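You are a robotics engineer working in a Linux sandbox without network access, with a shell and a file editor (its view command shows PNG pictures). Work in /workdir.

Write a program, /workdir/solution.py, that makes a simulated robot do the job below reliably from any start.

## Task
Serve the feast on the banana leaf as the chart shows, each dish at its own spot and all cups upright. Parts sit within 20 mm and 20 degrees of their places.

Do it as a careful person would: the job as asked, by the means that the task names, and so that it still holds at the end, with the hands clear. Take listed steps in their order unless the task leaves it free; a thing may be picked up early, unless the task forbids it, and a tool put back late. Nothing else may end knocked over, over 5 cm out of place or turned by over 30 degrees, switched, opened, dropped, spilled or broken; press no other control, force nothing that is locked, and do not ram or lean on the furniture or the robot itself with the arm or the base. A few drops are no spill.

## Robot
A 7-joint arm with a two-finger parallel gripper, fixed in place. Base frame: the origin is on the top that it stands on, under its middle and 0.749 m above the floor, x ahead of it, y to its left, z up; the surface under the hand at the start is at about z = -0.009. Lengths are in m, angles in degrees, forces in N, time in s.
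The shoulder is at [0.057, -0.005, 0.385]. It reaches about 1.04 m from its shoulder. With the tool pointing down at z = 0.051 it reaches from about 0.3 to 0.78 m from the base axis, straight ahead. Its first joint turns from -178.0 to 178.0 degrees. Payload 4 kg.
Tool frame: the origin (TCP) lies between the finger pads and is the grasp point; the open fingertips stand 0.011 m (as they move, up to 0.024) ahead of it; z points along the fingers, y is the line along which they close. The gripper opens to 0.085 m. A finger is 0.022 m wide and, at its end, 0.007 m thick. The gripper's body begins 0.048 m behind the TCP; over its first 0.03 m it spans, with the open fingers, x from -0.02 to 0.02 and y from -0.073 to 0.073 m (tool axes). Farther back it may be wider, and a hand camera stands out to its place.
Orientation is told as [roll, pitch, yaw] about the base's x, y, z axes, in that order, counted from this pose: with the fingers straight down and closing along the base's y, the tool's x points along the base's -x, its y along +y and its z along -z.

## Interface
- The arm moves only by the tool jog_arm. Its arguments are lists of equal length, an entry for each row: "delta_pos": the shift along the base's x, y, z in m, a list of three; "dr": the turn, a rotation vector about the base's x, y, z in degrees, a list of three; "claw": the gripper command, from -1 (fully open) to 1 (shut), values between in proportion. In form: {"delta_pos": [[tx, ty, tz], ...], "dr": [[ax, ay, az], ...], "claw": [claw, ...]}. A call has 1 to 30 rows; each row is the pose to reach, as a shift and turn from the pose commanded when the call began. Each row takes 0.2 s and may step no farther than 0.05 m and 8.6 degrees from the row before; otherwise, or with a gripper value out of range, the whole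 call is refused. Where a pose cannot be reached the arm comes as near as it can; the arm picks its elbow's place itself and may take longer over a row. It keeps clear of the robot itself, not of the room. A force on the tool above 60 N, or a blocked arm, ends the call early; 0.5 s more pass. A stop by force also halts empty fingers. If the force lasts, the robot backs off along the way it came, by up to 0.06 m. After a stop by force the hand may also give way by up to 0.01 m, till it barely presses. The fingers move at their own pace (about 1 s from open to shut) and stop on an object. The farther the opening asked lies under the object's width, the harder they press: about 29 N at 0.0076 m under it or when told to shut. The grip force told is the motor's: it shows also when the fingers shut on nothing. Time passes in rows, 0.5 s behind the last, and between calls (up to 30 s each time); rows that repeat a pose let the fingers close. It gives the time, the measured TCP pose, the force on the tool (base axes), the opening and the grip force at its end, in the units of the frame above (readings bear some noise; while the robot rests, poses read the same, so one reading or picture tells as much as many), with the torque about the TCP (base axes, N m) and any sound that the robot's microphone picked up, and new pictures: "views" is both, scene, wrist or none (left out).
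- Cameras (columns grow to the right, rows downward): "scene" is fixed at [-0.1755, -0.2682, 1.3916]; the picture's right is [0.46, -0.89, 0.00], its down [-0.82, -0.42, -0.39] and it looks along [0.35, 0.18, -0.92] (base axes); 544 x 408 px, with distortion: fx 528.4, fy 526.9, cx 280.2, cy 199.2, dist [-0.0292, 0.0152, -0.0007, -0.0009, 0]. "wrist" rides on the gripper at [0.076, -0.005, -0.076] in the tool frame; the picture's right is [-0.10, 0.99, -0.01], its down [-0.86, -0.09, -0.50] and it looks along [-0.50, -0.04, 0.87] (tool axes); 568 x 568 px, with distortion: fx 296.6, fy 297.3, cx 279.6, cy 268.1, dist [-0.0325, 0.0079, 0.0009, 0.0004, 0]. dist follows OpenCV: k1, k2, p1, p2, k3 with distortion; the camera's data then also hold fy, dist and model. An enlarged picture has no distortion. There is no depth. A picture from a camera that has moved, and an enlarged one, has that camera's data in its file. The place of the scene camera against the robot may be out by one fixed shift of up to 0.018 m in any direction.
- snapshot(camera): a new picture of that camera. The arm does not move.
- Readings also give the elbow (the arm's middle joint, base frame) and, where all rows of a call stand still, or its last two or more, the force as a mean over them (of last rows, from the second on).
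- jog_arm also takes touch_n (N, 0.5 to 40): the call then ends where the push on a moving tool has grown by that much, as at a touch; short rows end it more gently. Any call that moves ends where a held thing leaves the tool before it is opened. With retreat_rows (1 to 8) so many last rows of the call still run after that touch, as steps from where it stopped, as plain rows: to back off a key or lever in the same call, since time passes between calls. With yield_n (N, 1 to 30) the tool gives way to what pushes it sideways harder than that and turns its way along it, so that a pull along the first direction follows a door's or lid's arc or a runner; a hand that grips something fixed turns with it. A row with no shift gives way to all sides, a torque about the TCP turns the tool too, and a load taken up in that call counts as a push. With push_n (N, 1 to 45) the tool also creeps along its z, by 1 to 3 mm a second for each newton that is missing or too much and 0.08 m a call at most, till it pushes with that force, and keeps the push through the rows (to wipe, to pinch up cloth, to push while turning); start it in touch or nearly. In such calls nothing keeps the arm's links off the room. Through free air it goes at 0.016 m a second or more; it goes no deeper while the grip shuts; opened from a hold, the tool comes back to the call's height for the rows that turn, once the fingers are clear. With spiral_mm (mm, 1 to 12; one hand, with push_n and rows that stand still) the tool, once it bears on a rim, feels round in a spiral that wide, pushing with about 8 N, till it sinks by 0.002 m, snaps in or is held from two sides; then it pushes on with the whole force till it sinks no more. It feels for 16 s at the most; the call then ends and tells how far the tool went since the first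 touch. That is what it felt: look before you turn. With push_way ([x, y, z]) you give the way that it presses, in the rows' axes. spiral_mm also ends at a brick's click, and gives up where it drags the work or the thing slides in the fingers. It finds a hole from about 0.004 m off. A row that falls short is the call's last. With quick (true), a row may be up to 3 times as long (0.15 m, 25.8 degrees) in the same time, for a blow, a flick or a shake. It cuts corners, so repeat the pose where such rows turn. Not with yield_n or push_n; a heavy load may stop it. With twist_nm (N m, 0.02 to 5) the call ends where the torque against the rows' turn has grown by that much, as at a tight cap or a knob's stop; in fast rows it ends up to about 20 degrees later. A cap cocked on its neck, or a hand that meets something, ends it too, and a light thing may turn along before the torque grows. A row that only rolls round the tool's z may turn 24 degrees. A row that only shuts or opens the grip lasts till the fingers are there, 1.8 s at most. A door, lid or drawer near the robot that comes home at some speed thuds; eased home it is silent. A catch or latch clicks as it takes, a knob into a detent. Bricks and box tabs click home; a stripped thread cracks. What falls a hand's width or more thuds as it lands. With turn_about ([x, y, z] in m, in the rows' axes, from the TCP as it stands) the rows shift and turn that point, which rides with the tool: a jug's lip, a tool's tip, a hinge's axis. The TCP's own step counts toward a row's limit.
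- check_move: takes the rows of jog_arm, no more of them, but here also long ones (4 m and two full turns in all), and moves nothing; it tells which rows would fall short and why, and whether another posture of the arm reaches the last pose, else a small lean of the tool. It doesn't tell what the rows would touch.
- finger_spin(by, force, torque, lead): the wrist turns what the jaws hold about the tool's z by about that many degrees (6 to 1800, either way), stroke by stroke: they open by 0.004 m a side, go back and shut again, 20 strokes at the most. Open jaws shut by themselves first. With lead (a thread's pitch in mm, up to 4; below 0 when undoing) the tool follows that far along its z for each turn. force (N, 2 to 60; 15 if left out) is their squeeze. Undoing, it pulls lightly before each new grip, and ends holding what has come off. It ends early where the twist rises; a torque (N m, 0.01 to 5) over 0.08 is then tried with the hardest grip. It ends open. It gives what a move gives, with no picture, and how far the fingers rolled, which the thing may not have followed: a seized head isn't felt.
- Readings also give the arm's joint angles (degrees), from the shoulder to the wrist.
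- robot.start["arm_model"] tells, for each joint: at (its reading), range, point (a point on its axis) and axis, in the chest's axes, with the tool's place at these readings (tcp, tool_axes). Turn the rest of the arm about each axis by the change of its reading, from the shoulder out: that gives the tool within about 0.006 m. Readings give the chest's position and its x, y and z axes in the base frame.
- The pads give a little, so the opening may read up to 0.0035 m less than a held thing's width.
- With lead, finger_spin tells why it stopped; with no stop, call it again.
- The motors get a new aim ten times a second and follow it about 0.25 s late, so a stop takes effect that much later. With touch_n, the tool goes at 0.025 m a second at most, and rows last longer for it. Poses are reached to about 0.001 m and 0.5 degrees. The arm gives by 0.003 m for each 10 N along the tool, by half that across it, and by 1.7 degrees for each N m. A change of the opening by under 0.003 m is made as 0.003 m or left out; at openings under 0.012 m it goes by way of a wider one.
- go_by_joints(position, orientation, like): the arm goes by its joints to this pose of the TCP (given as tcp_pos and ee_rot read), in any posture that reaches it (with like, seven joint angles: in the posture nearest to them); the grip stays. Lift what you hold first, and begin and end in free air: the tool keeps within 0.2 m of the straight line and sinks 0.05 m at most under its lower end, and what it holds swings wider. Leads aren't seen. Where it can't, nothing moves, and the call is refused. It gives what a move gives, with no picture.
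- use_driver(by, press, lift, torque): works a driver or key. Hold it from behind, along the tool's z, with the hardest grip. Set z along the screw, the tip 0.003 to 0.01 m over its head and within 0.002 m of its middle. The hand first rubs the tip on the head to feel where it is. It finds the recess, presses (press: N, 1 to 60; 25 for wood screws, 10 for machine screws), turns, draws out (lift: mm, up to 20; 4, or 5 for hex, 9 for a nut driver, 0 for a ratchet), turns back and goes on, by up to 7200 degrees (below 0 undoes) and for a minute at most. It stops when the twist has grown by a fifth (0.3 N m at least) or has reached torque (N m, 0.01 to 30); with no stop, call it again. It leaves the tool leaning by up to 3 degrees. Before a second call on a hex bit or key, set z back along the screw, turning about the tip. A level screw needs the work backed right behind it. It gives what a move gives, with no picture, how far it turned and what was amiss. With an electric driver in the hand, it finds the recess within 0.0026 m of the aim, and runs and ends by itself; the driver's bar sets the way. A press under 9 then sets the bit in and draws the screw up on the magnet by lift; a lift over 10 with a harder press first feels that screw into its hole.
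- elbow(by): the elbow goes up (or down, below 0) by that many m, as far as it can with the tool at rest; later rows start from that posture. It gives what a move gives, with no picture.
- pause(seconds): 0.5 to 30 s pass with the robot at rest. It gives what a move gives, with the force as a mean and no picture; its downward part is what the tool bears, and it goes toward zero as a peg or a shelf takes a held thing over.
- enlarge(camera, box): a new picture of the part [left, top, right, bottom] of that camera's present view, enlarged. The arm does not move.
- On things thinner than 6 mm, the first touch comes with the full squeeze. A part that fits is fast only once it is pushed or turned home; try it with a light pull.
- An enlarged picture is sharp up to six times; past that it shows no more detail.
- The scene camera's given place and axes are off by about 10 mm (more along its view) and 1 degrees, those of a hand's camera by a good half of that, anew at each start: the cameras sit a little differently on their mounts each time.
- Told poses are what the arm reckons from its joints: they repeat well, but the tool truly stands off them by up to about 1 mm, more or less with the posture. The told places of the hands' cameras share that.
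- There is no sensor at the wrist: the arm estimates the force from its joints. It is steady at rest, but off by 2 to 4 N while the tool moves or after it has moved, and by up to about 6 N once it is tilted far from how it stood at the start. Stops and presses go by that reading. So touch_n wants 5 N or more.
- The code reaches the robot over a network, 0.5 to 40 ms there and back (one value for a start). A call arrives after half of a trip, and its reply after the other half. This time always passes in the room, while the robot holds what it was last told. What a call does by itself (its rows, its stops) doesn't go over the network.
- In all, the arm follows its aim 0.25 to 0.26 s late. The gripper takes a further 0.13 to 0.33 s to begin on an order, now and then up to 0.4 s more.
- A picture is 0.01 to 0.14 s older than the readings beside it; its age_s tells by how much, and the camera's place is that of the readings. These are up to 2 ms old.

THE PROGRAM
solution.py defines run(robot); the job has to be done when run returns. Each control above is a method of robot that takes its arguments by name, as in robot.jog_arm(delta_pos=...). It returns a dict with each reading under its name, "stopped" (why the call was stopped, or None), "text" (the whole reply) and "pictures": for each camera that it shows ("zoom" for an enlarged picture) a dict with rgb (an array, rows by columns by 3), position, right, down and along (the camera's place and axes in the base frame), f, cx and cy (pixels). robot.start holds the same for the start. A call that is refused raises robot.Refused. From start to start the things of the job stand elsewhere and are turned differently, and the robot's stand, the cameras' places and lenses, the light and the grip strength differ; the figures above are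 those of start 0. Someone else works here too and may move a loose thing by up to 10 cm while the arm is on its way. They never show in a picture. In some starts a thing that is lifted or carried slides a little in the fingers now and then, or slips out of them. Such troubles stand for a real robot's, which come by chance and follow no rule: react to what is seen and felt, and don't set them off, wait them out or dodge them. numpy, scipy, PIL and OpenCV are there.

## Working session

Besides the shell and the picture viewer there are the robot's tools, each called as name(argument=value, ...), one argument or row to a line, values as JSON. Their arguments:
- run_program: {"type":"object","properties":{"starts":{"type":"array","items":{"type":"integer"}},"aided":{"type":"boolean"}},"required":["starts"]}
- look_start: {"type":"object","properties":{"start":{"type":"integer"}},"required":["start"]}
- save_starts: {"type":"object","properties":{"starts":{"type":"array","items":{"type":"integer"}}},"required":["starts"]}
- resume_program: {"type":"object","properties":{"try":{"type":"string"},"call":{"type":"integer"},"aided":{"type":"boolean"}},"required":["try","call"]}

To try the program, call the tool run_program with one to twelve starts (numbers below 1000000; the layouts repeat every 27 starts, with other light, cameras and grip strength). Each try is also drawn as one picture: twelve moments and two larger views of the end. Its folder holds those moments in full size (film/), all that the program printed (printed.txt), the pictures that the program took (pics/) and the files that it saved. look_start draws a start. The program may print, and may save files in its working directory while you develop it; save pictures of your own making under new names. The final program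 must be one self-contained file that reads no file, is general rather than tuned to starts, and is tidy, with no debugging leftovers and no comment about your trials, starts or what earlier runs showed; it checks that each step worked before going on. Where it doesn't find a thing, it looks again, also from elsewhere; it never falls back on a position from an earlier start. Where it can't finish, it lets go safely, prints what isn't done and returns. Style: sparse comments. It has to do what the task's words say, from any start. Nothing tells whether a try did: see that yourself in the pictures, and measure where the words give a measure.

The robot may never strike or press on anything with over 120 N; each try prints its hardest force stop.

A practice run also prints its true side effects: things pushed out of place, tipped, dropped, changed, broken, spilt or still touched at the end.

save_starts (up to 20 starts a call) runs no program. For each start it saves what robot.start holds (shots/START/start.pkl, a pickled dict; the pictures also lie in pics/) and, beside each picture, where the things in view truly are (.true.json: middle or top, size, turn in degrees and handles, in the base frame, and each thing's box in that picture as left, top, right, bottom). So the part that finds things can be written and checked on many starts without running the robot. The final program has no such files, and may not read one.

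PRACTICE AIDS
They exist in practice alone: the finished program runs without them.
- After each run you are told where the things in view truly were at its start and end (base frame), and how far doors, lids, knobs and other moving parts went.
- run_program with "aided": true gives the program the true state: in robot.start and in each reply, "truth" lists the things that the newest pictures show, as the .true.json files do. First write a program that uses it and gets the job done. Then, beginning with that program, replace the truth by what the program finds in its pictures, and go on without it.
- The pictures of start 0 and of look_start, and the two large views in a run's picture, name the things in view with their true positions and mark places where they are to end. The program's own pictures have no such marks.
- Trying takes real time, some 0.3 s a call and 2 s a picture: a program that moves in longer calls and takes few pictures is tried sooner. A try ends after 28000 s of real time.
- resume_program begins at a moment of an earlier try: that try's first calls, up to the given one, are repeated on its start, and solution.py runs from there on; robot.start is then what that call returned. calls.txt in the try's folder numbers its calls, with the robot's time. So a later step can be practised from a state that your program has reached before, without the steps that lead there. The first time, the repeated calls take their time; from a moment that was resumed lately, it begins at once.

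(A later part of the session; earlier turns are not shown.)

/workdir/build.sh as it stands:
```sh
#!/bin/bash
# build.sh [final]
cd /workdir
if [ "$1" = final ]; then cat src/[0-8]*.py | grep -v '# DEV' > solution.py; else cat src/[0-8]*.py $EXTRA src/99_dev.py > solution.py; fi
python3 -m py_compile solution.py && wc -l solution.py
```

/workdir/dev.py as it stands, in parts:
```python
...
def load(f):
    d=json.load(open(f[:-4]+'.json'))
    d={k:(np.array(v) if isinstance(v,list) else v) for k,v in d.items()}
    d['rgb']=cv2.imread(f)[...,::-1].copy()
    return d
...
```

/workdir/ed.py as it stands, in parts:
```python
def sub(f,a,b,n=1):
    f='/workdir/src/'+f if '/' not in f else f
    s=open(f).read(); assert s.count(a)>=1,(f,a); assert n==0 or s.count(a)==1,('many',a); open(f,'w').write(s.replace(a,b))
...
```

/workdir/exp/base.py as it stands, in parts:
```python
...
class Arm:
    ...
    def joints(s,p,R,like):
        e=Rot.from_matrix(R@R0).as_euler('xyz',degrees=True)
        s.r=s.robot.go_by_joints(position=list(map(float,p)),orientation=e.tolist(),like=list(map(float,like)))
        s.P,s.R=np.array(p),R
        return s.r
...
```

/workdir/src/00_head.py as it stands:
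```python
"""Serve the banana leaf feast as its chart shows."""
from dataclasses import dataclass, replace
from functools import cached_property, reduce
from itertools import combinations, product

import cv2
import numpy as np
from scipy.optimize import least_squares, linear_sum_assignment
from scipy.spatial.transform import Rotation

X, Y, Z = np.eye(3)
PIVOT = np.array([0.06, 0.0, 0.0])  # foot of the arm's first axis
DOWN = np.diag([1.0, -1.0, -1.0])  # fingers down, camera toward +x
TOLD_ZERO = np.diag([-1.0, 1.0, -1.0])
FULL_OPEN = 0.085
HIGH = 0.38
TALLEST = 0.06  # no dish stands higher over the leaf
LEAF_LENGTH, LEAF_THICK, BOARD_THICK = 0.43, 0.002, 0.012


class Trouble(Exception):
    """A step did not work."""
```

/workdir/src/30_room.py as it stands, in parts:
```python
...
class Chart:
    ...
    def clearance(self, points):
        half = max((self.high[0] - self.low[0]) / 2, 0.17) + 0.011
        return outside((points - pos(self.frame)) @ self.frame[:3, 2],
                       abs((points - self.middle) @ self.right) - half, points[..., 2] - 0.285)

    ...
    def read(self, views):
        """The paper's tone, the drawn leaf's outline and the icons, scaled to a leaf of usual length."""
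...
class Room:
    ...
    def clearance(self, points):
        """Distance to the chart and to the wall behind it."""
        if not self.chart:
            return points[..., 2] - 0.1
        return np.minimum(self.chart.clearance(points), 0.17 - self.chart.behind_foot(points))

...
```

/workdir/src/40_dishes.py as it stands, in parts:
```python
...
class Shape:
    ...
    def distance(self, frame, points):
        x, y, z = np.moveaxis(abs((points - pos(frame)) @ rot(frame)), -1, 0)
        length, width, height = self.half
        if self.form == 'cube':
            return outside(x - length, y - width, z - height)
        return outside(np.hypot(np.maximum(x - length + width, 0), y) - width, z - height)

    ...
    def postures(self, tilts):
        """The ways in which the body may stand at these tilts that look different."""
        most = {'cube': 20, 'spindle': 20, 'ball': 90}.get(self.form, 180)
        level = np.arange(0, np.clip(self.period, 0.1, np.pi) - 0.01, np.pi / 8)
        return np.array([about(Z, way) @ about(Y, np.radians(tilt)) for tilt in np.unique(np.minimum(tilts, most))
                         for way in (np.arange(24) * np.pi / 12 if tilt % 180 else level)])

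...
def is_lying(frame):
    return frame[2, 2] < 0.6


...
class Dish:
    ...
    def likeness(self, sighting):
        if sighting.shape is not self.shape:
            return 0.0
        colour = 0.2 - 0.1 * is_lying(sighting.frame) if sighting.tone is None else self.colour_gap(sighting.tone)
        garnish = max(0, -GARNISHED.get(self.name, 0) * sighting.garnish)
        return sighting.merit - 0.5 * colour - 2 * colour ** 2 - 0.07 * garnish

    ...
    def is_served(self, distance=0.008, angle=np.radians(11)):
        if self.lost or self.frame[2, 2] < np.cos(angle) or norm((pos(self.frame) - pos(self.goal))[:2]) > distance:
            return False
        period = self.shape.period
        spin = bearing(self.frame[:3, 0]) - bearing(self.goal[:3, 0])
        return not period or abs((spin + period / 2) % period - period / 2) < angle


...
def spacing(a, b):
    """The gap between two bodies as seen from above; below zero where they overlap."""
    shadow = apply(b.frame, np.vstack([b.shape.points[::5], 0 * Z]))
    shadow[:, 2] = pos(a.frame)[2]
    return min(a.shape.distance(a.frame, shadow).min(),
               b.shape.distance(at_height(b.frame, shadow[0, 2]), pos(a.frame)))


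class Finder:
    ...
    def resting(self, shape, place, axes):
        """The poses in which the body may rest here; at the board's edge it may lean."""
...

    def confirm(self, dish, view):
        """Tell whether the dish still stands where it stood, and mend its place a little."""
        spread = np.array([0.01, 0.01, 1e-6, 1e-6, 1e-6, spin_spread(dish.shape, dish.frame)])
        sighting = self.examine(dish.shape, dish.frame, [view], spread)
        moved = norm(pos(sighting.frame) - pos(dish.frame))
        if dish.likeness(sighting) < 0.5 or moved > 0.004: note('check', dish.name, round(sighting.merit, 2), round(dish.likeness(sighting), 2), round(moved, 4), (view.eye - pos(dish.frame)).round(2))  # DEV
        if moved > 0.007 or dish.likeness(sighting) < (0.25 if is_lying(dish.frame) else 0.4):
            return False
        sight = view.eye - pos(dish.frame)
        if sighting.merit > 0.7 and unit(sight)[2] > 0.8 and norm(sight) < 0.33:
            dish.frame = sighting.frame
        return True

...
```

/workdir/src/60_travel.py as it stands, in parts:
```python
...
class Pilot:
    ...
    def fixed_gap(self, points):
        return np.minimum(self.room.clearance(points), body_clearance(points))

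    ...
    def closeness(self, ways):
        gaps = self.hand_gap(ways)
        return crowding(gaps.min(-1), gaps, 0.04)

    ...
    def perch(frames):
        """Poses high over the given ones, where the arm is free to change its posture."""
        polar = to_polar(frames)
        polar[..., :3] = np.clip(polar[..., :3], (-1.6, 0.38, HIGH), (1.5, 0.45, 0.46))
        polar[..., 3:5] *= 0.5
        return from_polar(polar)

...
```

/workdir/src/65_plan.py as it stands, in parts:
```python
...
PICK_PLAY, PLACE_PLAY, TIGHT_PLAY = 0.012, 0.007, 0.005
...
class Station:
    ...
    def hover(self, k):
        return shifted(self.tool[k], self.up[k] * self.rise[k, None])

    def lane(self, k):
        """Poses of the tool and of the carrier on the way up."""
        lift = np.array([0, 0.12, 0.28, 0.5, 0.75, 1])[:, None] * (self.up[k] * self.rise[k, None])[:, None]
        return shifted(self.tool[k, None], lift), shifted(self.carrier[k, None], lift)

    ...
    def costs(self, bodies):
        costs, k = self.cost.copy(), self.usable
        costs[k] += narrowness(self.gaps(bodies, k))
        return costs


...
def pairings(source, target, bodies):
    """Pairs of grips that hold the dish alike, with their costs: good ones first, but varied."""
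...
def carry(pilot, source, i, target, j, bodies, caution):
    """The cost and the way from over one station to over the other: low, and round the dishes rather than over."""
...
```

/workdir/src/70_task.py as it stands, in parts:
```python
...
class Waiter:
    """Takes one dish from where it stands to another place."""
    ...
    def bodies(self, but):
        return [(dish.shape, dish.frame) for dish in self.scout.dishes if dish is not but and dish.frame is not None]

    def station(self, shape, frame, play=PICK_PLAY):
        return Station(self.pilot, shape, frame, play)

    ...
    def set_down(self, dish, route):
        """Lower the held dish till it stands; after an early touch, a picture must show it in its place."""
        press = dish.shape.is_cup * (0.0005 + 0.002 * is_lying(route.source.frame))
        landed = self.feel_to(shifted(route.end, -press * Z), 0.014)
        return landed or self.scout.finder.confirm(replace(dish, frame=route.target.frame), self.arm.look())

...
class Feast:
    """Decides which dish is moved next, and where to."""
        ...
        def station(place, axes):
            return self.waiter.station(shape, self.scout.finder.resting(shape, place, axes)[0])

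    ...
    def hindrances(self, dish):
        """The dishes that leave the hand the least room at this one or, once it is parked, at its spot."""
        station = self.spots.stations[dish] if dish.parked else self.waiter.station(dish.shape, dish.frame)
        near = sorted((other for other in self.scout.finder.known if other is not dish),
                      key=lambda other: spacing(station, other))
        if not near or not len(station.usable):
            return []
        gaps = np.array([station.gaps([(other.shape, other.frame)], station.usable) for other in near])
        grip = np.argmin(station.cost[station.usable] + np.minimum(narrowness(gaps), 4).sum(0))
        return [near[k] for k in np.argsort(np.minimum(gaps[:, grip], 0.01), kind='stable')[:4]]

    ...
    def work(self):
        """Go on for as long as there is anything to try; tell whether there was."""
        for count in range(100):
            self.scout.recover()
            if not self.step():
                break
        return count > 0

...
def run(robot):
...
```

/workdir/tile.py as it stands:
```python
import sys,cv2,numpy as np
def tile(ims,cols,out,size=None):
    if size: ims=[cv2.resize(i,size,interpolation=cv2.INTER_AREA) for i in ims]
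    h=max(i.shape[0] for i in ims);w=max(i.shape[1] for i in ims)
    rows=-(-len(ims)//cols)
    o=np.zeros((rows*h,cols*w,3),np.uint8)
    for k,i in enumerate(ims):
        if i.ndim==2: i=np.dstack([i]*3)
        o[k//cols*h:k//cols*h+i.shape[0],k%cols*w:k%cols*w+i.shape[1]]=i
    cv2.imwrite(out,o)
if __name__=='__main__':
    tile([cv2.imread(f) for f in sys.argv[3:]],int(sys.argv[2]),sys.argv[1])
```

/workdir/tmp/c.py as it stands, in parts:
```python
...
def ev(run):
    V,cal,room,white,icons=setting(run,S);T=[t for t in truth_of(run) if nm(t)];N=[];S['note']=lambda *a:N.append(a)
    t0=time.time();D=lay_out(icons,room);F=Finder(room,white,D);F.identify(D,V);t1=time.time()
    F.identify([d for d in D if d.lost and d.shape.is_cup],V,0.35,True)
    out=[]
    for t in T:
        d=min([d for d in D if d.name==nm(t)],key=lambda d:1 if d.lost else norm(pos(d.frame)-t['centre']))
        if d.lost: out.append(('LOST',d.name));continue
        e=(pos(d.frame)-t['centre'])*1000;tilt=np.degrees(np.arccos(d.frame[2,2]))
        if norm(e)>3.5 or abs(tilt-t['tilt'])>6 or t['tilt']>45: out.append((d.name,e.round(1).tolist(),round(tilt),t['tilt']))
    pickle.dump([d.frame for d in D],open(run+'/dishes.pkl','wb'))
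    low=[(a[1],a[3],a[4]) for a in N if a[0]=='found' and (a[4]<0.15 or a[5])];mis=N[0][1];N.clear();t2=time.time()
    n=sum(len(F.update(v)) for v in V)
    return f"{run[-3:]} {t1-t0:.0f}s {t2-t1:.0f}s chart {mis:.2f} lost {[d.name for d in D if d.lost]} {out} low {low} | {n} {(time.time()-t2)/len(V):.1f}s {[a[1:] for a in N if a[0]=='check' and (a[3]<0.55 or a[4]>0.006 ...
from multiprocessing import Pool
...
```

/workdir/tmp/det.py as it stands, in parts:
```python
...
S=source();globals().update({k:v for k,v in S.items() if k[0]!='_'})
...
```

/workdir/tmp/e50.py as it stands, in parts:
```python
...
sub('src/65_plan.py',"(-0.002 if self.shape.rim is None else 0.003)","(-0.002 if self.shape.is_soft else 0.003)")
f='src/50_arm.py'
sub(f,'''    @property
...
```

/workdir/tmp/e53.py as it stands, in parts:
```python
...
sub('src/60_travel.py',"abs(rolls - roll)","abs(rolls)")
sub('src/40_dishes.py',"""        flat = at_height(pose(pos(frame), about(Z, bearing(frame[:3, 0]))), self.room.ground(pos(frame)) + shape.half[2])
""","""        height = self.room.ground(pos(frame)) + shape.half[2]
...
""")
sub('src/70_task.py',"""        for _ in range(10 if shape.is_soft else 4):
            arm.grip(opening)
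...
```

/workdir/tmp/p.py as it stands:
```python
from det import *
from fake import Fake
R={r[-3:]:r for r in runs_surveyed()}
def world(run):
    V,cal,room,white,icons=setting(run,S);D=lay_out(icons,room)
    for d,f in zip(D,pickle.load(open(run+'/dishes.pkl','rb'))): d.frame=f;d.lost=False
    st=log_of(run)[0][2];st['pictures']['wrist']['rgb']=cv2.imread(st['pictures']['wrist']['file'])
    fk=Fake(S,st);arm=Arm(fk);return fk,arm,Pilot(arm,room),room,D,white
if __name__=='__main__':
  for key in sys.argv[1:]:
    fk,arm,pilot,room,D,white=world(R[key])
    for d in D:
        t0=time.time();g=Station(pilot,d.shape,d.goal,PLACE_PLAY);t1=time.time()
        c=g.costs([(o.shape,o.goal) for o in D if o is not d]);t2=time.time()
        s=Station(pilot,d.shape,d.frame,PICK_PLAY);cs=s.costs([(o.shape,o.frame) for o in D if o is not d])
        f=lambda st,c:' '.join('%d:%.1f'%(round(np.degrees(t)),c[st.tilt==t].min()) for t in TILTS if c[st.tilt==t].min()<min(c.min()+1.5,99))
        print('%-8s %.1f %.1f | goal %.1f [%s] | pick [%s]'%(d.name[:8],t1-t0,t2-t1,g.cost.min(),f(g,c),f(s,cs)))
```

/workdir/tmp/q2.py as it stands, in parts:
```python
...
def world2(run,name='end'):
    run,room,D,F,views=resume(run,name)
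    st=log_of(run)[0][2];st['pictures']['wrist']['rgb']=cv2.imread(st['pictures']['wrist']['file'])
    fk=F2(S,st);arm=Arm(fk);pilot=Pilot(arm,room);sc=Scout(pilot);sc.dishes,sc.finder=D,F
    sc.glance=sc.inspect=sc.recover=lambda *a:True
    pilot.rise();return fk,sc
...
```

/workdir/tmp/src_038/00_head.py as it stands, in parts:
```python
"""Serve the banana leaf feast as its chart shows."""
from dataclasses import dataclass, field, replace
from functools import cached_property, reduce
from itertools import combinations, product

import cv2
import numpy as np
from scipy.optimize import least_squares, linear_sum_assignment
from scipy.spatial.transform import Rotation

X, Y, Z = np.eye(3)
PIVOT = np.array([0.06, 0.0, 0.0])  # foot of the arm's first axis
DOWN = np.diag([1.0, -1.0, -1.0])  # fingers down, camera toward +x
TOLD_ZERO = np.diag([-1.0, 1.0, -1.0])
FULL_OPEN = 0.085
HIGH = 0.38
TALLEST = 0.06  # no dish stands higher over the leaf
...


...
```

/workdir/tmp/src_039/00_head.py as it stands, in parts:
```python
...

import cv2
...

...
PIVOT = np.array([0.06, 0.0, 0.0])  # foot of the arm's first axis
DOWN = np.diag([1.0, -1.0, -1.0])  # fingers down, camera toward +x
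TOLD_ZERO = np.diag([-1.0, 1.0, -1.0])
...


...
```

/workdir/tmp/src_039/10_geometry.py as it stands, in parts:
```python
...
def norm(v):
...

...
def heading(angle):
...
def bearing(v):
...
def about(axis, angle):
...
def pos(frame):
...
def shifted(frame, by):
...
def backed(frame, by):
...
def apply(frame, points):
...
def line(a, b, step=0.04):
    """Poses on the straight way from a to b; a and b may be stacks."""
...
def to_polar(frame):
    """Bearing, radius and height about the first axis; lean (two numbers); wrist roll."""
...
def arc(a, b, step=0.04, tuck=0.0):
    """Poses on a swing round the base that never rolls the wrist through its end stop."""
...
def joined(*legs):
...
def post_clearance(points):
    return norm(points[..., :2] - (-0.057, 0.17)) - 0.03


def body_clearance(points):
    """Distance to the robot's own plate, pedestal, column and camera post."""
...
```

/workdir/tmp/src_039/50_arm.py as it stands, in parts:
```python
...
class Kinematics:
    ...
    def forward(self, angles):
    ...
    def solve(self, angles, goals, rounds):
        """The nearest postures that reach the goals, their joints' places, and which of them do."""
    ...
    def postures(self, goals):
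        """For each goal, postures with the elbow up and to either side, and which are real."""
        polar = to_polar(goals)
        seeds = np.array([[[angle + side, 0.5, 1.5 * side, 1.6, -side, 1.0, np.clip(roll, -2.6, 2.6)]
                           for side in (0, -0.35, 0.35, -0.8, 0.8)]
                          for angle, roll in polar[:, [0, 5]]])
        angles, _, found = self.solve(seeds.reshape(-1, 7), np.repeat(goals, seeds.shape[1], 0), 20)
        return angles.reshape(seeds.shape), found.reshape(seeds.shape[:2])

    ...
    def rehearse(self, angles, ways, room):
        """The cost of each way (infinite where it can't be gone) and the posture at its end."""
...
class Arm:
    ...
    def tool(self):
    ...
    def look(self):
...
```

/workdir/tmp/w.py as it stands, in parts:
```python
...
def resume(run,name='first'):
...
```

```bash
cd /workdir/tmp && grep -n "def world2" -A10 q2.py; cat > q6.py <<'E'
from q2 import *
S['note']=print;S['PEEK']=False
fk,sc=world2('041_start371');W=Waiter(sc);fe=Feast(sc,W)
d=[d for d in sc.dishes if not d.is_served()][0];print(d.name,pos(d.frame));B=W.bodies(d)
src=W.station(d.shape,d.frame);tg=fe.spots.stations[d];c=src.costs(B);print(np.isfinite(c).sum())
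K=sc.arm.kinematics
for k in np.argsort(c)[:np.isfinite(c).sum()][:26]:
    P,real=K.postures(src.hover(np.array([k])));e=K.rehearse(P[real],src.lane(np.array([k]))[0][np.nonzero(real)[0]][:,[5,3,0]],sc.room)[0]
    ct=np.where(tg.tilt==src.tilt[k],tg.costs(B),np.inf);j=ct.argmin()
    print(round(c[k],2),round(np.degrees(src.tilt[k])),to_polar(src.tool[k])[3:].round(2),e.round(1),round(ct[j],2),round(carry(sc.pilot,src,k,tg,j,B,0)[0],2))
E
OMP_NUM_THREADS=1 python3 q6.py; grep -n "^LANES\|^STRIDE" ../src/65_plan.py
```

```text
4:def world2(run,name='end'):
5-    run,room,D,F,views=resume(run,name)
6-    st=log_of(run)[0][2];st['pictures']['wrist']['rgb']=cv2.imread(st['pictures']['wrist']['file'])
7-    fk=F2(S,st);arm=Arm(fk);pilot=Pilot(arm,room);sc=Scout(pilot);sc.dishes,sc.finder=D,F
8-    sc.glance=sc.inspect=sc.recover=lambda *a:True
9-    pilot.rise();return fk,sc
10-def go2(run):
11-    N=[];S['PEEK']=False;S['note']=lambda *a:N.append(' '.join(map(str,a)))
12-    fk,sc=world2(run);fe=Feast(sc,Waiter(sc));o=[]
13-    for d in sc.dishes: d.frame=d.goal;d.lost=False
14-    for d in sc.dishes[15:17]:
rice [-0.1331  0.1982  0.0143]
34
0.59 30 [-0.45  0.26  1.05] [ 0. inf  1. inf  1.] 0.73 2.28
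0.67 30 [-0.26  0.45  0.53] [inf inf 0.1 inf 1.7] 0.73 1.3
0.92 30 [-0.37  0.37  0.79] [1.8 inf 0.3 inf 1.3] 0.73 1.55
1.16 15 [-0.23  0.13  1.05] [2.1 inf 0.5 inf 1.1] 0.33 1.3
1.24 15 [-0.13  0.23  0.53] [inf inf 2.6 inf 0.9] 0.33 1.3
1.24 15 [-0.19  0.18  0.79] [inf inf 1.5 inf 1. ] 0.33 1.3
1.25 15 [-0.07  0.25  0.27] [inf inf inf inf 0.7] 0.33 1.3
1.26 -45 [-0.68  0.4  -2.1 ] [0.1 2.7 0.8 1.5 1. ] 1.33 2.14
1.77 -45 [-0.55  0.56 -2.36] [0.6 3.8 0.9 3.3 1.3] 1.33 1.4
1.89 -45 [-0.39  0.68 -2.62] [inf inf 0.8 inf 2.5] 1.33 1.3
1.93 -55 [-0.82  0.49 -2.11] [0.3 1.5 0.8 0.8 0.9] inf 2.08
1.96 30 [-0.51  0.14  1.31] [0.8 0.9 0.9 inf 1. ] 0.73 0.75
2.04 15 [-0.    0.26  0.01] [inf inf inf inf 0.9] 0.33 0.66
2.21 -30 [-0.51  0.14 -1.83] [0.8 1.4 0.9 2.4 1. ] 0.62 0.75
2.3 -55 [-0.67  0.69 -2.37] [0.7 3.3 1.6 2.7 1.9] inf 1.3
2.45 30 [-0.01  0.52  0.01] [inf inf inf inf 1.7] 0.73 0.5
2.51 -45 [-0.76  0.21 -1.85] [1.  1.3 1.1 1.3 1. ] 1.33 0.5
2.63 15 [-0.25  0.07  1.31] [0.2 inf 0.6 inf 1. ] 0.33 1.3
2.79 30 [-0.14  0.5   0.27] [inf inf 2.2 inf 2. ] 0.73 0.5
3.05 -30 [-0.26  0.45 -2.61] [inf inf 0.1 inf 1.7] 0.62 1.12
3.05 -55 [-0.48  0.83 -2.62] [4.3 inf 1.5 inf 3.3] inf 1.3
3.34 -55 [-0.92  0.27 -1.85] [1.6 1.6 1.6 1.6 1.6] inf 0.5
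4.6 -55 [-0.25  0.93 -2.88] [inf inf 3.3 inf 3. ] inf 1.3
4.62 30 [ 0.13  0.51 -0.25] [inf inf inf inf 3.1] 0.73 0.5
4.77 15 [ 0.06  0.25 -0.25] [inf inf inf inf 2.1] 0.33 0.5
5.3 -45 [0.54 0.57 2.39] [inf 2.4 inf 2.  inf] 1.33 inf
5:STRIDE, LANES = 0.018, 0.012 * np.arange(-11, 12)
```

```bash
cd /workdir/tmp && cat > q6.py <<'E'
from q2 import *
S['note']=print;S['PEEK']=False
fk,sc=world2('041_start371');W=Waiter(sc);fe=Feast(sc,W);pl=sc.pilot
d=[d for d in sc.dishes if not d.is_served()][0];B=W.bodies(d)
class St(Station):
    def mind_arm(s,p): pass
src=St(pl,d.shape,d.frame,PICK_PLAY);tg=fe.spots.stations[d];c=src.costs(B);print(np.isfinite(c).sum())
K=sc.arm.kinematics;n=0
for k in np.argsort(c)[:np.isfinite(c).sum()]:
    w=pos(backed(src.tool[k],0.31));az=np.degrees(bearing(w-PIVOT))
    if az>135 or az<0: continue
    P,real=K.postures(src.hover(np.array([k])));e=K.rehearse(P[real],src.lane(np.array([k]))[0][np.nonzero(real)[0]][:,[5,3,0]],sc.room)[0]
    J=K.forward(P[0])[1];g=[]
    for j in J:
        s,el,wr,fl=j[[1,3,5,6]];g.append((post_clearance(np.linspace(s,el,9)[3:]).min()-0.058,body_clearance(np.linspace(el,wr,7)).min()-0.048))
    print(round(c[k],2),round(np.degrees(src.tilt[k])),to_polar(src.tool[k])[3:].round(2),w.round(2),round(az),e.round(1),np.min(g,1).round(2));n+=1
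    if n>14: break
E
OMP_NUM_THREADS=1 python3 q6.py
```

```text
40
0.79 30 [-0.01  0.52  0.01] [-0.25  0.31  0.29] 135 [inf inf inf inf 1.7] [-0.06 -0.07 -0.01 -0.02  0.04]
1.11 15 [-0.    0.26  0.01] [-0.19  0.26  0.32] 134 [inf inf inf inf 0.9] [-0.06 -0.06 -0.01 -0.01  0.04]
1.33 -45 [-0.01  0.79 -3.13] [-0.29  0.36  0.24] 135 [inf inf inf inf 4.9] [-0.04 -0.04 -0.01 -0.04  0.02]
1.33 -45 [0.19 0.76 2.9 ] [-0.25  0.39  0.24] 128 [inf inf inf inf inf] [-0.07 -0.04 -0.07 -0.01 -0.07]
1.51 30 [ 0.13  0.51 -0.25] [-0.21  0.34  0.29] 129 [inf inf inf inf 3.1] [-0.08 -0.04 -0.03  0.    0.01]
1.79 -55 [-0.01  0.96 -3.13] [-0.32  0.38  0.2 ] 135 [inf inf inf inf inf] [-0.05 -0.05 -0.02 -0.05 -0.  ]
1.79 -55 [0.23 0.93 2.9 ] [-0.27  0.43  0.2 ] 127 [inf inf inf inf inf] [-0.08 -0.06 -0.09 -0.04 -0.09]
1.83 -45 [0.38 0.69 2.64] [-0.19  0.42  0.24] 121 [inf inf inf  4. inf] [-0.05 -0.01 -0.06  0.02 -0.06]
2.0 -55 [0.45 0.85 2.65] [-0.2   0.45  0.2 ] 120 [inf inf inf  7. inf] [-0.05 -0.02 -0.07  0.   -0.07]
2.67 15 [ 0.06  0.25 -0.25] [-0.18  0.27  0.32] 131 [inf inf inf inf 2.1] [-0.08 -0.04 -0.02  0.01  0.03]
2.9 -30 [0.13 0.51 2.9 ] [-0.21  0.34  0.29] 129 [inf inf inf 3.9 inf] [-0.08 -0.03 -0.08  0.01 -0.08]
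3.29 -55 [0.65 0.7  2.39] [-0.13  0.46  0.2 ] 113 [inf 3.6 inf 2.9 inf] [-0.02  0.01 -0.05  0.04 -0.05]
3.35 -45 [0.54 0.57 2.39] [-0.13  0.42  0.24] 114 [inf 2.4 inf 2.  inf] [-0.02  0.02 -0.05  0.05 -0.04]
3.36 -30 [0.25 0.46 2.64] [-0.17  0.35  0.29] 124 [inf inf inf 2.4 inf] [-0.06 -0.01 -0.08  0.03 -0.07]
3.36 30 [ 0.25  0.46 -0.5 ] [-0.17  0.35  0.29] 124 [inf inf inf 2.6 inf] [-0.06 -0.01 -0.07  0.02 -0.02]
```

```bash
cd /workdir && cp -r src tmp/src_041 && python3 - <<'E'
from ed import sub
sub('src/00_head.py','''DOWN = np.diag''','''POST = np.array([-0.057, 0.17, 0.0])  # foot of the scene camera's post
DOWN = np.diag''')
sub('src/10_geometry.py','norm(points[..., :2] - (-0.057, 0.17)) - 0.03','norm((points - POST)[..., :2]) - 0.03')
sub('src/50_arm.py','''        angles, _, found = self.solve(seeds.reshape(-1, 7), np.repeat(goals, seeds.shape[1], 0), 20)
''','''        angles, joints, found = self.solve(seeds.reshape(-1, 7), np.repeat(goals, seeds.shape[1], 0), 20)
        found &= bearing(joints[:, 3] - PIVOT) < bearing(POST - PIVOT)
''')
E
cd tmp; cat > q7.py <<'E'
from q2 import *
S['note']=print;S['PEEK']=False
fk,sc=world2('041_start371');W=Waiter(sc);fe=Feast(sc,W);pl=sc.pilot
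d=[d for d in sc.dishes if not d.is_served()][0];B=W.bodies(d)
src=W.station(d.shape,d.frame);tg=fe.spots.stations[d];K=sc.arm.kinematics;seen=[]
for i,j,c in pairings(src,tg,B):
    seen.append(i)
    if seen.count(i)>2: continue
    e,way=carry(pl,src,i,tg,j,B,0);h=src.hover(np.array([i]));p=pl.perch(h);A=arc(p,h);P,real=K.postures(p)
    r1,an=K.rehearse(P[0],A[[0]*5],sc.room);r2=K.rehearse(an,joined(line(h[0],src.tool[i]),line(src.tool[i],way[0]),way)[None][[0]*5],sc.room)[0]
    print(round(c,1),round(np.degrees(src.tilt[i])),to_polar(src.tool[i])[3:].round(2),'carry',round(e,1),'close',pl.closeness(A).round(1),r1.round(1),r2.round(1))
E
OMP_NUM_THREADS=1 python3 q7.py
```

```text
6.5 -30 [0.25 0.46 2.64] carry 0.5 close [0.] [inf 4.  inf 2.2 inf] [inf inf inf 1.8 inf]
6.5 -30 [0.25 0.46 2.64] carry 0.5 close [0.] [inf 4.  inf 2.2 inf] [inf inf inf 1.8 inf]
6.8 30 [ 0.25  0.46 -0.5 ] carry 0.5 close [0.] [inf 4.2 inf 2.2 inf] [inf inf inf 1.7 inf]Traceback (most recent call last):
  File "/workdir/tmp/q7.py", line 10, in <module>
    r1,an=K.rehearse(P[0],A[[0]*5],sc.room);r2=K.rehearse(an,joined(line(h[0],src.tool[i]),line(src.tool[i],way[0]),way)[None][[0]*5],sc.room)[0]
                                                                                                            ~~~^^^
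TypeError: 'NoneType' object is not subscriptable
```

```bash
cd /workdir && python3 - <<'E'
from ed import sub
sub('src/70_task.py','''        near = sorted((other for other in self.scout.finder.known if other is not dish),
                      key=lambda other: spacing(station, other))
''','''        apartness = {other: spacing(station, other) for other in self.scout.finder.known if other is not dish}
        near = sorted((other for other in apartness if apartness[other] < 0.13), key=apartness.get)
''')
sub('src/70_task.py','apartness = {other: spacing','distance = {other: spacing')
sub('src/70_task.py','in apartness if apartness[other] < 0.13), key=apartness.get)','in distance if distance[other] < 0.13), key=distance.get)')
sub('src/50_arm.py','"""For each goal, postures with the elbow up and to either side, and which are real."""','"""For each goal, postures with the elbow up and to either side, and which the arm can get into."""')
E
cd tmp; cat > q8.py <<'E'
from q2 import *
import os
def go8(run):
    N=[];S['PEEK']=False;T=[1e18]
    def note(*a):
        N.append(' '.join(map(str,a)))
        if time.time()-T[0]>40: raise TimeoutError
    S['note']=note
    fk,sc=world2(run,'first');fe=Feast(sc,Waiter(sc));o=[];rng=np.random.default_rng(int(run[-3:]))
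    start={d:d.frame for d in sc.dishes if d.frame is not None and not is_lying(d.frame)}
    for d,f in start.items():
        p=pos(f)+rng.uniform(0.05,0.1)*heading(rng.uniform(0,6.28))
        if not(body_clearance(p+0.06*Z)<0.06 or norm(p-PIVOT)>0.72 or bearing(p-PIVOT)>1.95 or sc.room.clearance(p)<0.05): o.append(None);continue
        for e in sc.dishes: e.frame=e.goal;e.lost=False;e.tries=1;e.parking=None
        d.frame=sc.finder.resting(d.shape,p,about(Z,rng.uniform(0,6.28)))[0]
        if min(spacing(e,d) for e in sc.dishes if e is not d)<0.01 or sc.pilot.fixed_gap(apply(d.frame,d.shape.points)).min()<0.003: continue
        N.clear();T[0]=t0=time.time()
        try: fe.work()
        except TimeoutError: pass
        T[0]=1e18
        o.append((all(e.is_served() for e in sc.dishes),run[-3:],d.name,tuple(p[:2].round(3)),round(norm(p-PIVOT),2),round(np.degrees(bearing(p-PIVOT)))))
    return o
if __name__=='__main__':
    from multiprocessing import Pool
    cv2.setNumThreads(0)
    runs={int(f.split('/')[-2][9:])%27:f.split('/')[-2] for p in ('026','027','028','034','038','041') for f in sorted(glob.glob('/workdir/runs/%s*/first.pkl'%p))}
    R=sum(Pool(2).map(go8,list(runs.values()),1),[]);H=[r for r in R if r]
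    print(len(runs),'layouts',len(R),'moves',len(H),'awkward',sum(not r[0] for r in H),'fail')
    for r in H:
        if not r[0]: print(*r[1:])
E
time OMP_NUM_THREADS=1 timeout 570 python3 q8.py | sed 's/np.float64//g'
```

```text
No hold on the beet; looking for it again.
No hold on the avial; looking for it again.
No hold on the jaggery payasam; looking for it again.
No hold on the mango; looking for it again.
No hold on the thoran; looking for it again.
No hold on the pumpkin; looking for it again.
No hold on the chunk; looking for it again.
No hold on the chunk; looking for it again.
No hold on the lime; looking for it again.
No hold on the chunk; looking for it again.
No hold on the curd; looking for it again.
No hold on the ginger; looking for it again.
26 layouts 441 moves 34 awkward 25 fail
271 beet ((0.506), (-0.198)) 0.49 -24
271 chunk ((0.497), (0.578)) 0.72 53
306 beet ((0.623), (-0.412)) 0.7 -36
281 avial ((0.531), (0.64)) 0.79 54
281 jaggery payasam ((0.654), (0.634)) 0.87 47
364 mango ((0.141), (0.144)) 0.17 61
364 milk payasam ((0.935), (-0.055)) 0.88 -4
365 mango ((-0.269), (0.392)) 0.51 130
321 thoran ((0.516), (0.365)) 0.58 39
220 thoran ((0.23), (0.567)) 0.59 73
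304 pumpkin ((0.844), (0.136)) 0.8 10
304 lime ((0.733), (0.344)) 0.76 27
304 jaggery payasam ((0.915), (0.167)) 0.87 11
359 pumpkin ((0.392), (0.751)) 0.82 66
359 pappadam ((0.083), (0.171)) 0.17 82
359 chunk ((0.084), (0.76)) 0.76 88
226 chunk ((0.477), (0.259)) 0.49 32
231 lime ((0.093), (0.267)) 0.27 83
231 chunk ((0.007), (0.266)) 0.27 101
232 lime ((0.072), (0.216)) 0.22 87
232 chunk ((0.168), (0.217)) 0.24 64
234 curd ((0.16), (0.132)) 0.17 53
235 avial ((0.008), (-0.173)) 0.18 -107
299 ginger ((-0.022), (0.263)) 0.28 107
354 ginger ((0.113), (0.232)) 0.24 77
real	1m48.827s
user	3m20.720s
sys	0m8.801s
```

```bash
cd /workdir/tmp; grep -n "gripper_force" q.py q2.py ../dev.py | cut -c1-200; sed -i "s/    fk,sc=world2(run,'first');/    fk,sc=world2(run,'first');sc.arm.squeeze=lambda:20;/" q8.py; time OMP_NUM_THREADS=1 timeout 570 python3 q8.py | sed 's/np.float64//g'
```

```text
q.py:4:        s.w=(1-claw[-1])/2*0.085;r=super().jog_arm(delta_pos,dr,claw,**k);r["gripper_force"]=3;r['ft_force']=0;return r
26 layouts 441 moves 34 awkward 1 fail
359 pappadam ((0.083), (0.171)) 0.17 82
real	1m56.321s
user	3m34.404s
sys	0m9.230s
```

```bash
cd /workdir; grep -h "TRAVEL STOPPED\|CARRY STOP" runs/041*/dev.txt | cut -c1-150; for r in 372 365; do grep -h "feel True" runs/041_start$r/dev.txt | awk '{print}' | grep -v " 0\.00[0-4][0-9 ]*\] \[\|-0\.00[0-9 ]*\] \[\| 0\. *\] \[" | cut -c1-120 | head -5; done; ./build.sh
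```

```text
[36 58s] TRAVEL STOPPED None
[38 58s] TRAVEL STOPPED None
[187 386s] CARRY STOP stopped in row 5: the held thing left the tool; the commanded pose is now the measured one 0.0344 0.0
[412 746s] CARRY STOP stopped in row 7: the held thing left the tool; the commanded pose is now the measured one 0.0445 0.0
[131 305s] CARRY STOP stopped in row 8: the held thing left the tool; the commanded pose is now the measured one 0.0464 0.0
[282 561s] CARRY STOP stopped in row 6: the held thing left the tool; the commanded pose is now the measured one 0.0157 0.0
[46 173s] feel True [0.0008 0.0004 0.0211] [1.3, -0.5, 1.5] 18.0
[47 174s] feel True [0.0008 0.0002 0.0212] [1.1, -0.8, 1.6] 18.1
[50 185s] feel True [-0.003  -0.0038  0.0209] [0.1, 0.4, -0.2] 18.5
[51 187s] feel True [-0.001  -0.0029  0.0211] [0.7, 0.2, -0.4] 18.3
[119 249s] feel True [-0.0005  0.0002  0.0199] [-0.5, -0.4, -1.0] 14.9
[120 250s] feel True [-0.0005  0.0001  0.0199] [-0.5, -1.1, -0.2] 14.9
[123 257s] feel True [ 0.0008 -0.0007  0.0192] [-0.5, -0.1, 0.7] 14.8
[124 258s] feel True [ 0.0008 -0.0007  0.0191] [-0.1, 0.0, 0.0] 14.7
2071 solution.py
```

run_program(
  starts=[371],
  aided=true,
)

```text
start 371: the program ran to its end; ended at 887 s after 382 calls; force stops 0; side effects: none; picture: runs/042_start371/film.png
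truly, at the start (base frame, m): thoran cup middle [0.224, 0.432, 0.024], turned 170.0 degrees; curd relish cup middle [0.115, 0.418, 0.024], turned 0.0 degrees; beetroot relish cup middle [0.638, 0.14, 0.024], turned 58.0 degrees; avial cup middle [0.569, -0.126, 0.024], turned -108.0 degrees; fried bean cup middle [0.393, -0.066, 0.024], turned 97.0 degrees; pumpkin curry cup middle [0.1, 0.327, 0.024], turned -119.0 degrees; ginger pickle cup middle [0.678, 0.024, 0.021], turned 67.0 degrees; mango pickle cup middle [0.128, 0.528, 0.021], turned -11.0 degrees; lime pickle cup middle [0.501, -0.06, 0.021], turned 48.0 degrees; jaggery payasam tumbler middle [0.164, 0.293, 0.038], turned -79.0 degrees; milk payasam tumbler middle [0.627, -0.179, 0.024], turned 148.0 degrees; red rice mound middle [-0.112, 0.268, 0.021], turned -163.0 degrees; red rice mound middle [0.349, 0.226, 0.029], turned 58.0 degrees; small pappadam middle [0.485, -0.214, 0.018], turned -16.0 degrees; rice fritter middle [0.034, 0.254, 0.023], turned -68.0 degrees; jaggery banana chunk middle [-0.073, 0.375, 0.018], turned -93.0 degrees
truly, at the end (base frame, m): thoran cup middle [0.455, 0.178, 0.025], turned 134.0 degrees; curd relish cup middle [0.364, 0.258, 0.025], turned -47.0 degrees; beetroot relish cup middle [0.409, 0.218, 0.025], turned 76.0 degrees; avial cup middle [0.502, 0.137, 0.025], turned -78.0 degrees; fried bean cup middle [0.415, 0.131, 0.025], turned 132.0 degrees; pumpkin curry cup middle [0.462, 0.091, 0.025], turned 162.0 degrees; ginger pickle cup middle [0.269, 0.317, 0.023], turned 127.0 degrees; mango pickle cup middle [0.319, 0.296, 0.023], turned -51.0 degrees; lime pickle cup middle [0.284, 0.255, 0.023], turned 114.0 degrees; jaggery payasam tumbler middle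 [0.394, 0.013, 0.038], turned -150.0 degrees; milk payasam tumbler middle [0.348, 0.051, 0.038], turned 179.0 degrees; red rice mound middle [0.264, 0.158, 0.029], turned 124.0 degrees; red rice mound middle [0.31, 0.116, 0.029], turned 49.0 degrees; small pappadam middle [0.2, 0.19, 0.02], turned 52.0 degrees; rice fritter middle [0.342, 0.188, 0.025], turned -108.0 degrees; jaggery banana chunk middle [0.214, 0.311, 0.02], turned -131.0 degrees
The feast is served.
```

```bash
cd /workdir; grep "rice" runs/042_start371/dev.txt | grep "serve\|recover" | cut -c1-100; python3 - <<'E'
import pickle
for run,a,b,nm in (('041_start372',43,53,'thoran'),('041_start365',116,126,'avial')):
    L=pickle.load(open('runs/%s/log.pkl'%run,'rb'))
    for k in range(a,b+1):
        n,kw,r=L[k];print(k,len(kw.get('claw',[])),r['t'],r['tcp_pos'],r['gripper_width'],r['gripper_force'],(r['stopped'] or '')[:52],[(t['centre'],t['tilt']) for t in r.get('truth') or [] if nm in t['name']])
E
grep -h "check thoran" runs/041_start372/dev.txt | head -2; grep -h "check avial" runs/041_start365/dev.txt | head -2; sed -n '/^class Arm/,$p' src/50_arm.py | sed -n '/def opening/,$p'
```

```text
[52 199s] --- serve rice 0 [0.349  0.2255 0.0276]
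[287 603s] --- serve rice 0 [-0.1097  0.271   0.0203]
43 1 138.9 [0.3307, 0.1155, 0.0388] 0.0493 18.0  [([0.331, 0.115, 0.028], 0)]
44 2 139.8 [0.3293, 0.1126, 0.0574] 0.0493 18.0  [([0.329, 0.113, 0.046], 1)]
45 23 145.0 [0.4564, -0.1852, 0.0591] 0.0496 18.5  [([0.466, -0.18, 0.028], 0)]
46 9 146.0 [0.4576, -0.1852, 0.059] 0.0496 18.0 stopped in row 3: the force on the tool changed by a [([0.467, -0.18, 0.028], 0)]
47 9 147.1 [0.4576, -0.1854, 0.0591] 0.0496 18.1 stopped in row 3: the force on the tool changed by a [([0.467, -0.18, 0.028], 0)]
48 1 147.8 [0.4572, -0.1841, 0.059] 0.0496 18.0  [([0.467, -0.179, 0.028], 0)]
49 23 152.9 [0.3281, 0.1116, 0.0593] 0.0496 18.1  [([0.331, 0.122, 0.028], 0)]
50 9 153.9 [0.3277, 0.112, 0.0593] 0.0496 18.5 stopped in row 2: the force on the tool changed by a [([0.331, 0.123, 0.028], 0)]
51 8 154.9 [0.3297, 0.1129, 0.0595] 0.0496 18.3 stopped in row 2: the force on the tool changed by a [([0.333, 0.123, 0.028], 0)]
52 1 156.3 [0.3296, 0.1129, 0.0595] 0.0576 0.0  [([0.333, 0.123, 0.028], 0)]
53 4 157.6 [0.3303, 0.1152, 0.1108] 0.0576 0.1  [([0.333, 0.123, 0.028], 0)]
116 1 234.2 [0.2284, 0.0059, 0.0285] 0.0511 12.2  [([0.225, 0.01, 0.019], 0)]
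117 2 235.1 [0.2285, 0.0066, 0.0501] 0.0511 12.1  [([0.225, 0.01, 0.04], 0)]
118 17 239.0 [0.407, 0.1814, 0.0499] 0.0511 14.3  [([0.407, 0.177, 0.021], 0)]
119 9 240.1 [0.4071, 0.181, 0.0498] 0.0511 14.9 stopped in row 3: the force on the tool changed by a [([0.407, 0.177, 0.021], 0)]
120 7 241.0 [0.4071, 0.1809, 0.0498] 0.0511 14.9 stopped in row 2: the force on the tool changed by a [([0.407, 0.177, 0.021], 0)]
121 1 241.8 [0.4071, 0.1809, 0.0498] 0.0511 14.6  [([0.407, 0.177, 0.021], 0)]
122 17 245.8 [0.2278, 0.0058, 0.0507] 0.0511 14.7  [([0.23, 0.003, 0.022], 0)]
123 8 246.8 [0.2292, 0.0052, 0.0476] 0.0511 14.8 stopped in row 2: the force on the tool changed by a [([0.232, 0.002, 0.019], 0)]
124 8 247.8 [0.2292, 0.0052, 0.0475] 0.0511 14.7 stopped in row 2: the force on the tool changed by a [([0.232, 0.002, 0.019], 0)]
125 1 248.7 [0.2282, 0.0054, 0.0476] 0.0596 0.0  [([0.231, 0.003, 0.019], 0)]
126 4 250.0 [0.2289, 0.0057, 0.1046] 0.0596 0.1  [([0.231, 0.003, 0.019], 0)]
[48 176s] check thoran 0.89 0.71 0.0121 [-0.07 -0.04  0.11]
[54 190s] check thoran 0.95 0.94 0.0081 [-0.02 -0.08  0.16]
[121 252s] check avial 0.97 0.88 0.0113 [ 0.02 -0.11  0.07]
[127 261s] check avial 0.97 0.95 0.0111 [ 0.08 -0.07  0.12]
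    def opening(self):
        return self.reading['gripper_width']

    def rows(self, way):
        return dict(delta_pos=(pos(way) - pos(self.tool)).tolist(),
                    dr=np.degrees(turn_vector(rot(way) @ rot(self.tool).T)).tolist(),
                    claw=[float(1 - 2 * self.asked / FULL_OPEN)] * len(way))

    def arrived(self, goal):
        distance, angle = gap_between(self.tool, goal)
        return not self.reading['stopped'] and distance < 0.004 and angle < 0.03

    def follow(self, way, opening=None, **options):
        """Go along the poses; tell whether the last one was reached."""
        if opening is not None:
            self.asked = np.clip(opening, 0, FULL_OPEN)
        way = joined(*(line(a, b, 0.048) for a, b in zip([self.tool, *way], way)))
        for part in np.array_split(way, -(-len(way) // 30)):
            self.reading = self.robot.jog_arm(**self.rows(part), **options)
            if not self.arrived(part[-1]):
                return False
        return True

    def move(self, goal, step=0.04, **options):
        return self.follow(line(self.tool, goal, step), **options)

    def grip(self, opening):
        """Set the opening; a step that is too small for the gripper goes by way of a wider one."""
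        if 0 < self.asked - opening < 0.003:
            self.follow(self.tool[None], self.asked + 0.0036)
        self.follow(self.tool[None], opening)

    def squeeze(self):
        """The grip force; a faint one is the mean of several readings."""
        forces = [self.reading['gripper_force']]
        while max(forces) < 3 and len(forces) < (4 if max(forces) > 0.2 else 2):
            self.grip(self.asked)
            forces.append(self.reading['gripper_force'])
        return np.mean(forces)

    def take_posture(self, goal, angles):
        told = Rotation.from_matrix(rot(goal) @ TOLD_ZERO).as_euler('xyz', degrees=True)
        try:
            self.reading = self.robot.go_by_joints(position=pos(goal).tolist(), orientation=told.tolist(),
                                                   like=np.degrees(angles).tolist())
        except self.robot.Refused:
            return False
        return self.arrived(goal)

    def look(self):
        self.reading = self.robot.jog_arm(**self.rows(self.tool[None]), views='wrist')
        return View(self.reading, self.calibration)
```

```bash
cd /workdir && python3 - <<'E'
from ed import sub
sub('src/40_dishes.py','''    def confirm(self, dish, view):
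        """Tell whether the dish still stands where it stood, and mend its place a little."""
''','''    def confirm(self, dish, view, leeway=0.0):
        """Tell whether the dish stands where it is thought to, or plainly within the leeway; mend its place."""
''')
sub('src/40_dishes.py','''        moved = norm(pos(sighting.frame) - pos(dish.frame))
        if dish.likeness(sighting) < 0.5 or''','''        moved, likeness = norm(pos(sighting.frame) - pos(dish.frame)), dish.likeness(sighting)
        if dish.likeness(sighting) < 0.5 or''')
sub('src/40_dishes.py','''        if moved > 0.007 or dish.likeness(sighting) < (0.25''','''        if moved > 0.007 + leeway * (likeness > 0.6) or likeness < (0.25''')
sub('src/70_task.py','''a picture must show it in its place."""''','''a picture must show it standing there."""''')
sub('src/70_task.py','''replace(dish, frame=route.target.frame), self.arm.look())''','''replace(dish, frame=route.target.frame), self.arm.look(), 0.01)''')
E
cd tmp; cat > c48.py <<'E'
from w import *
import re,ast
S['note']=lambda *a:None
for name,k,nm_ in (('041_start372',48,'thoran'),('041_start365',121,'avial')):
    run,room,D,F,views=resume(name);d=[d for d in D if d.name==nm_][0]
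    print(name,[F.confirm(replace(d,frame=shifted(d.goal,-h*Z)),views(k,k)[0],0.01) for h in (0,0.017,0.025)])
R=[]
for run in sorted(glob.glob('/workdir/runs/038*'))[:8]:
    run,room,D,F,views=resume(run.split('/')[-1])
    for k,n,fr in re.findall(r'\[(\d+) \d+s\] peek (\w+) \S+ True (\[.*\])',open(run+'/dev.txt').read()):
        d=[d for d in D if d.name==n][0];fr=np.array(ast.literal_eval(fr)).reshape(4,4);v=views(int(k),int(k))[0]
        R.append([F.confirm(replace(d,frame=shifted(fr,-0.018*Z)),v,l) for l in (0,0.01)])
print(len(R),'held 18 mm up, wrongly taken as standing:',np.sum(R,0))
E
OMP_NUM_THREADS=1 python3 c48.py; cd ..; ./build.sh
```

```text
041_start372 [True, False, False]
041_start365 [True, False, False]
80 held 18 mm up, wrongly taken as standing: [18 22]
2071 solution.py
```

resume_program(
  try="041_start371",
  call=365,
  aided=true,
)

```text
start 371: the program ran to its end; ended at 1124 s after 110 calls; force stops 0; side effects: none; picture: runs/043_start371/film.png
truly, at the start (base frame, m): thoran cup middle [0.224, 0.432, 0.024], turned 170.0 degrees; curd relish cup middle [0.115, 0.418, 0.024], turned 0.0 degrees; beetroot relish cup middle [0.638, 0.14, 0.024], turned 58.0 degrees; avial cup middle [0.569, -0.126, 0.024], turned -108.0 degrees; fried bean cup middle [0.393, -0.066, 0.024], turned 97.0 degrees; pumpkin curry cup middle [0.1, 0.327, 0.024], turned -119.0 degrees; ginger pickle cup middle [0.678, 0.024, 0.021], turned 67.0 degrees; mango pickle cup middle [0.128, 0.528, 0.021], turned -11.0 degrees; lime pickle cup middle [0.501, -0.06, 0.021], turned 48.0 degrees; jaggery payasam tumbler middle [0.164, 0.293, 0.038], turned -79.0 degrees; milk payasam tumbler middle [0.627, -0.179, 0.024], turned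 148.0 degrees; red rice mound middle [-0.112, 0.268, 0.021], turned -163.0 degrees; red rice mound middle [0.349, 0.226, 0.029], turned 58.0 degrees; small pappadam middle [0.485, -0.214, 0.018], turned -16.0 degrees; rice fritter middle [0.034, 0.254, 0.023], turned -68.0 degrees; jaggery banana chunk middle [-0.073, 0.375, 0.018], turned -93.0 degrees
truly, at the end (base frame, m): thoran cup middle [0.456, 0.177, 0.025], turned 136.0 degrees; curd relish cup middle [0.364, 0.257, 0.025], turned -46.0 degrees; beetroot relish cup middle [0.41, 0.217, 0.025], turned 77.0 degrees; avial cup middle [0.502, 0.137, 0.025], turned -78.0 degrees; fried bean cup middle [0.416, 0.131, 0.025], turned 133.0 degrees; pumpkin curry cup middle [0.462, 0.089, 0.025], turned 135.0 degrees; ginger pickle cup middle [0.268, 0.315, 0.023], turned 120.0 degrees; mango pickle cup middle [0.319, 0.295, 0.023], turned -38.0 degrees; lime pickle cup middle [0.284, 0.255, 0.023], turned 122.0 degrees; jaggery payasam tumbler middle [0.394, 0.013, 0.038], turned -146.0 degrees; milk payasam tumbler middle [0.347, 0.052, 0.038], turned 176.0 degrees; red rice mound middle [0.261, 0.159, 0.029], turned 2.0 degrees; red rice mound middle [0.309, 0.115, 0.029], turned 41.0 degrees; small pappadam middle [0.2, 0.19, 0.02], turned 64.0 degrees; rice fritter middle [0.342, 0.187, 0.025], turned -111.0 degrees; jaggery banana chunk middle [0.214, 0.31, 0.02], turned -132.0 degrees
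The feast is served.
```

```bash
cd /workdir && ./build.sh final && awk 'length>120' solution.py; grep -n "DEV\|note(\|keep(\|PEEK\|open(" solution.py; python3 -m pyflakes solution.py 2>&1 | head; cp solution.py tmp/final_044.py; cp -r src tmp/src_044
```

```text
2004 solution.py
python3.13: No module named pyflakes
```

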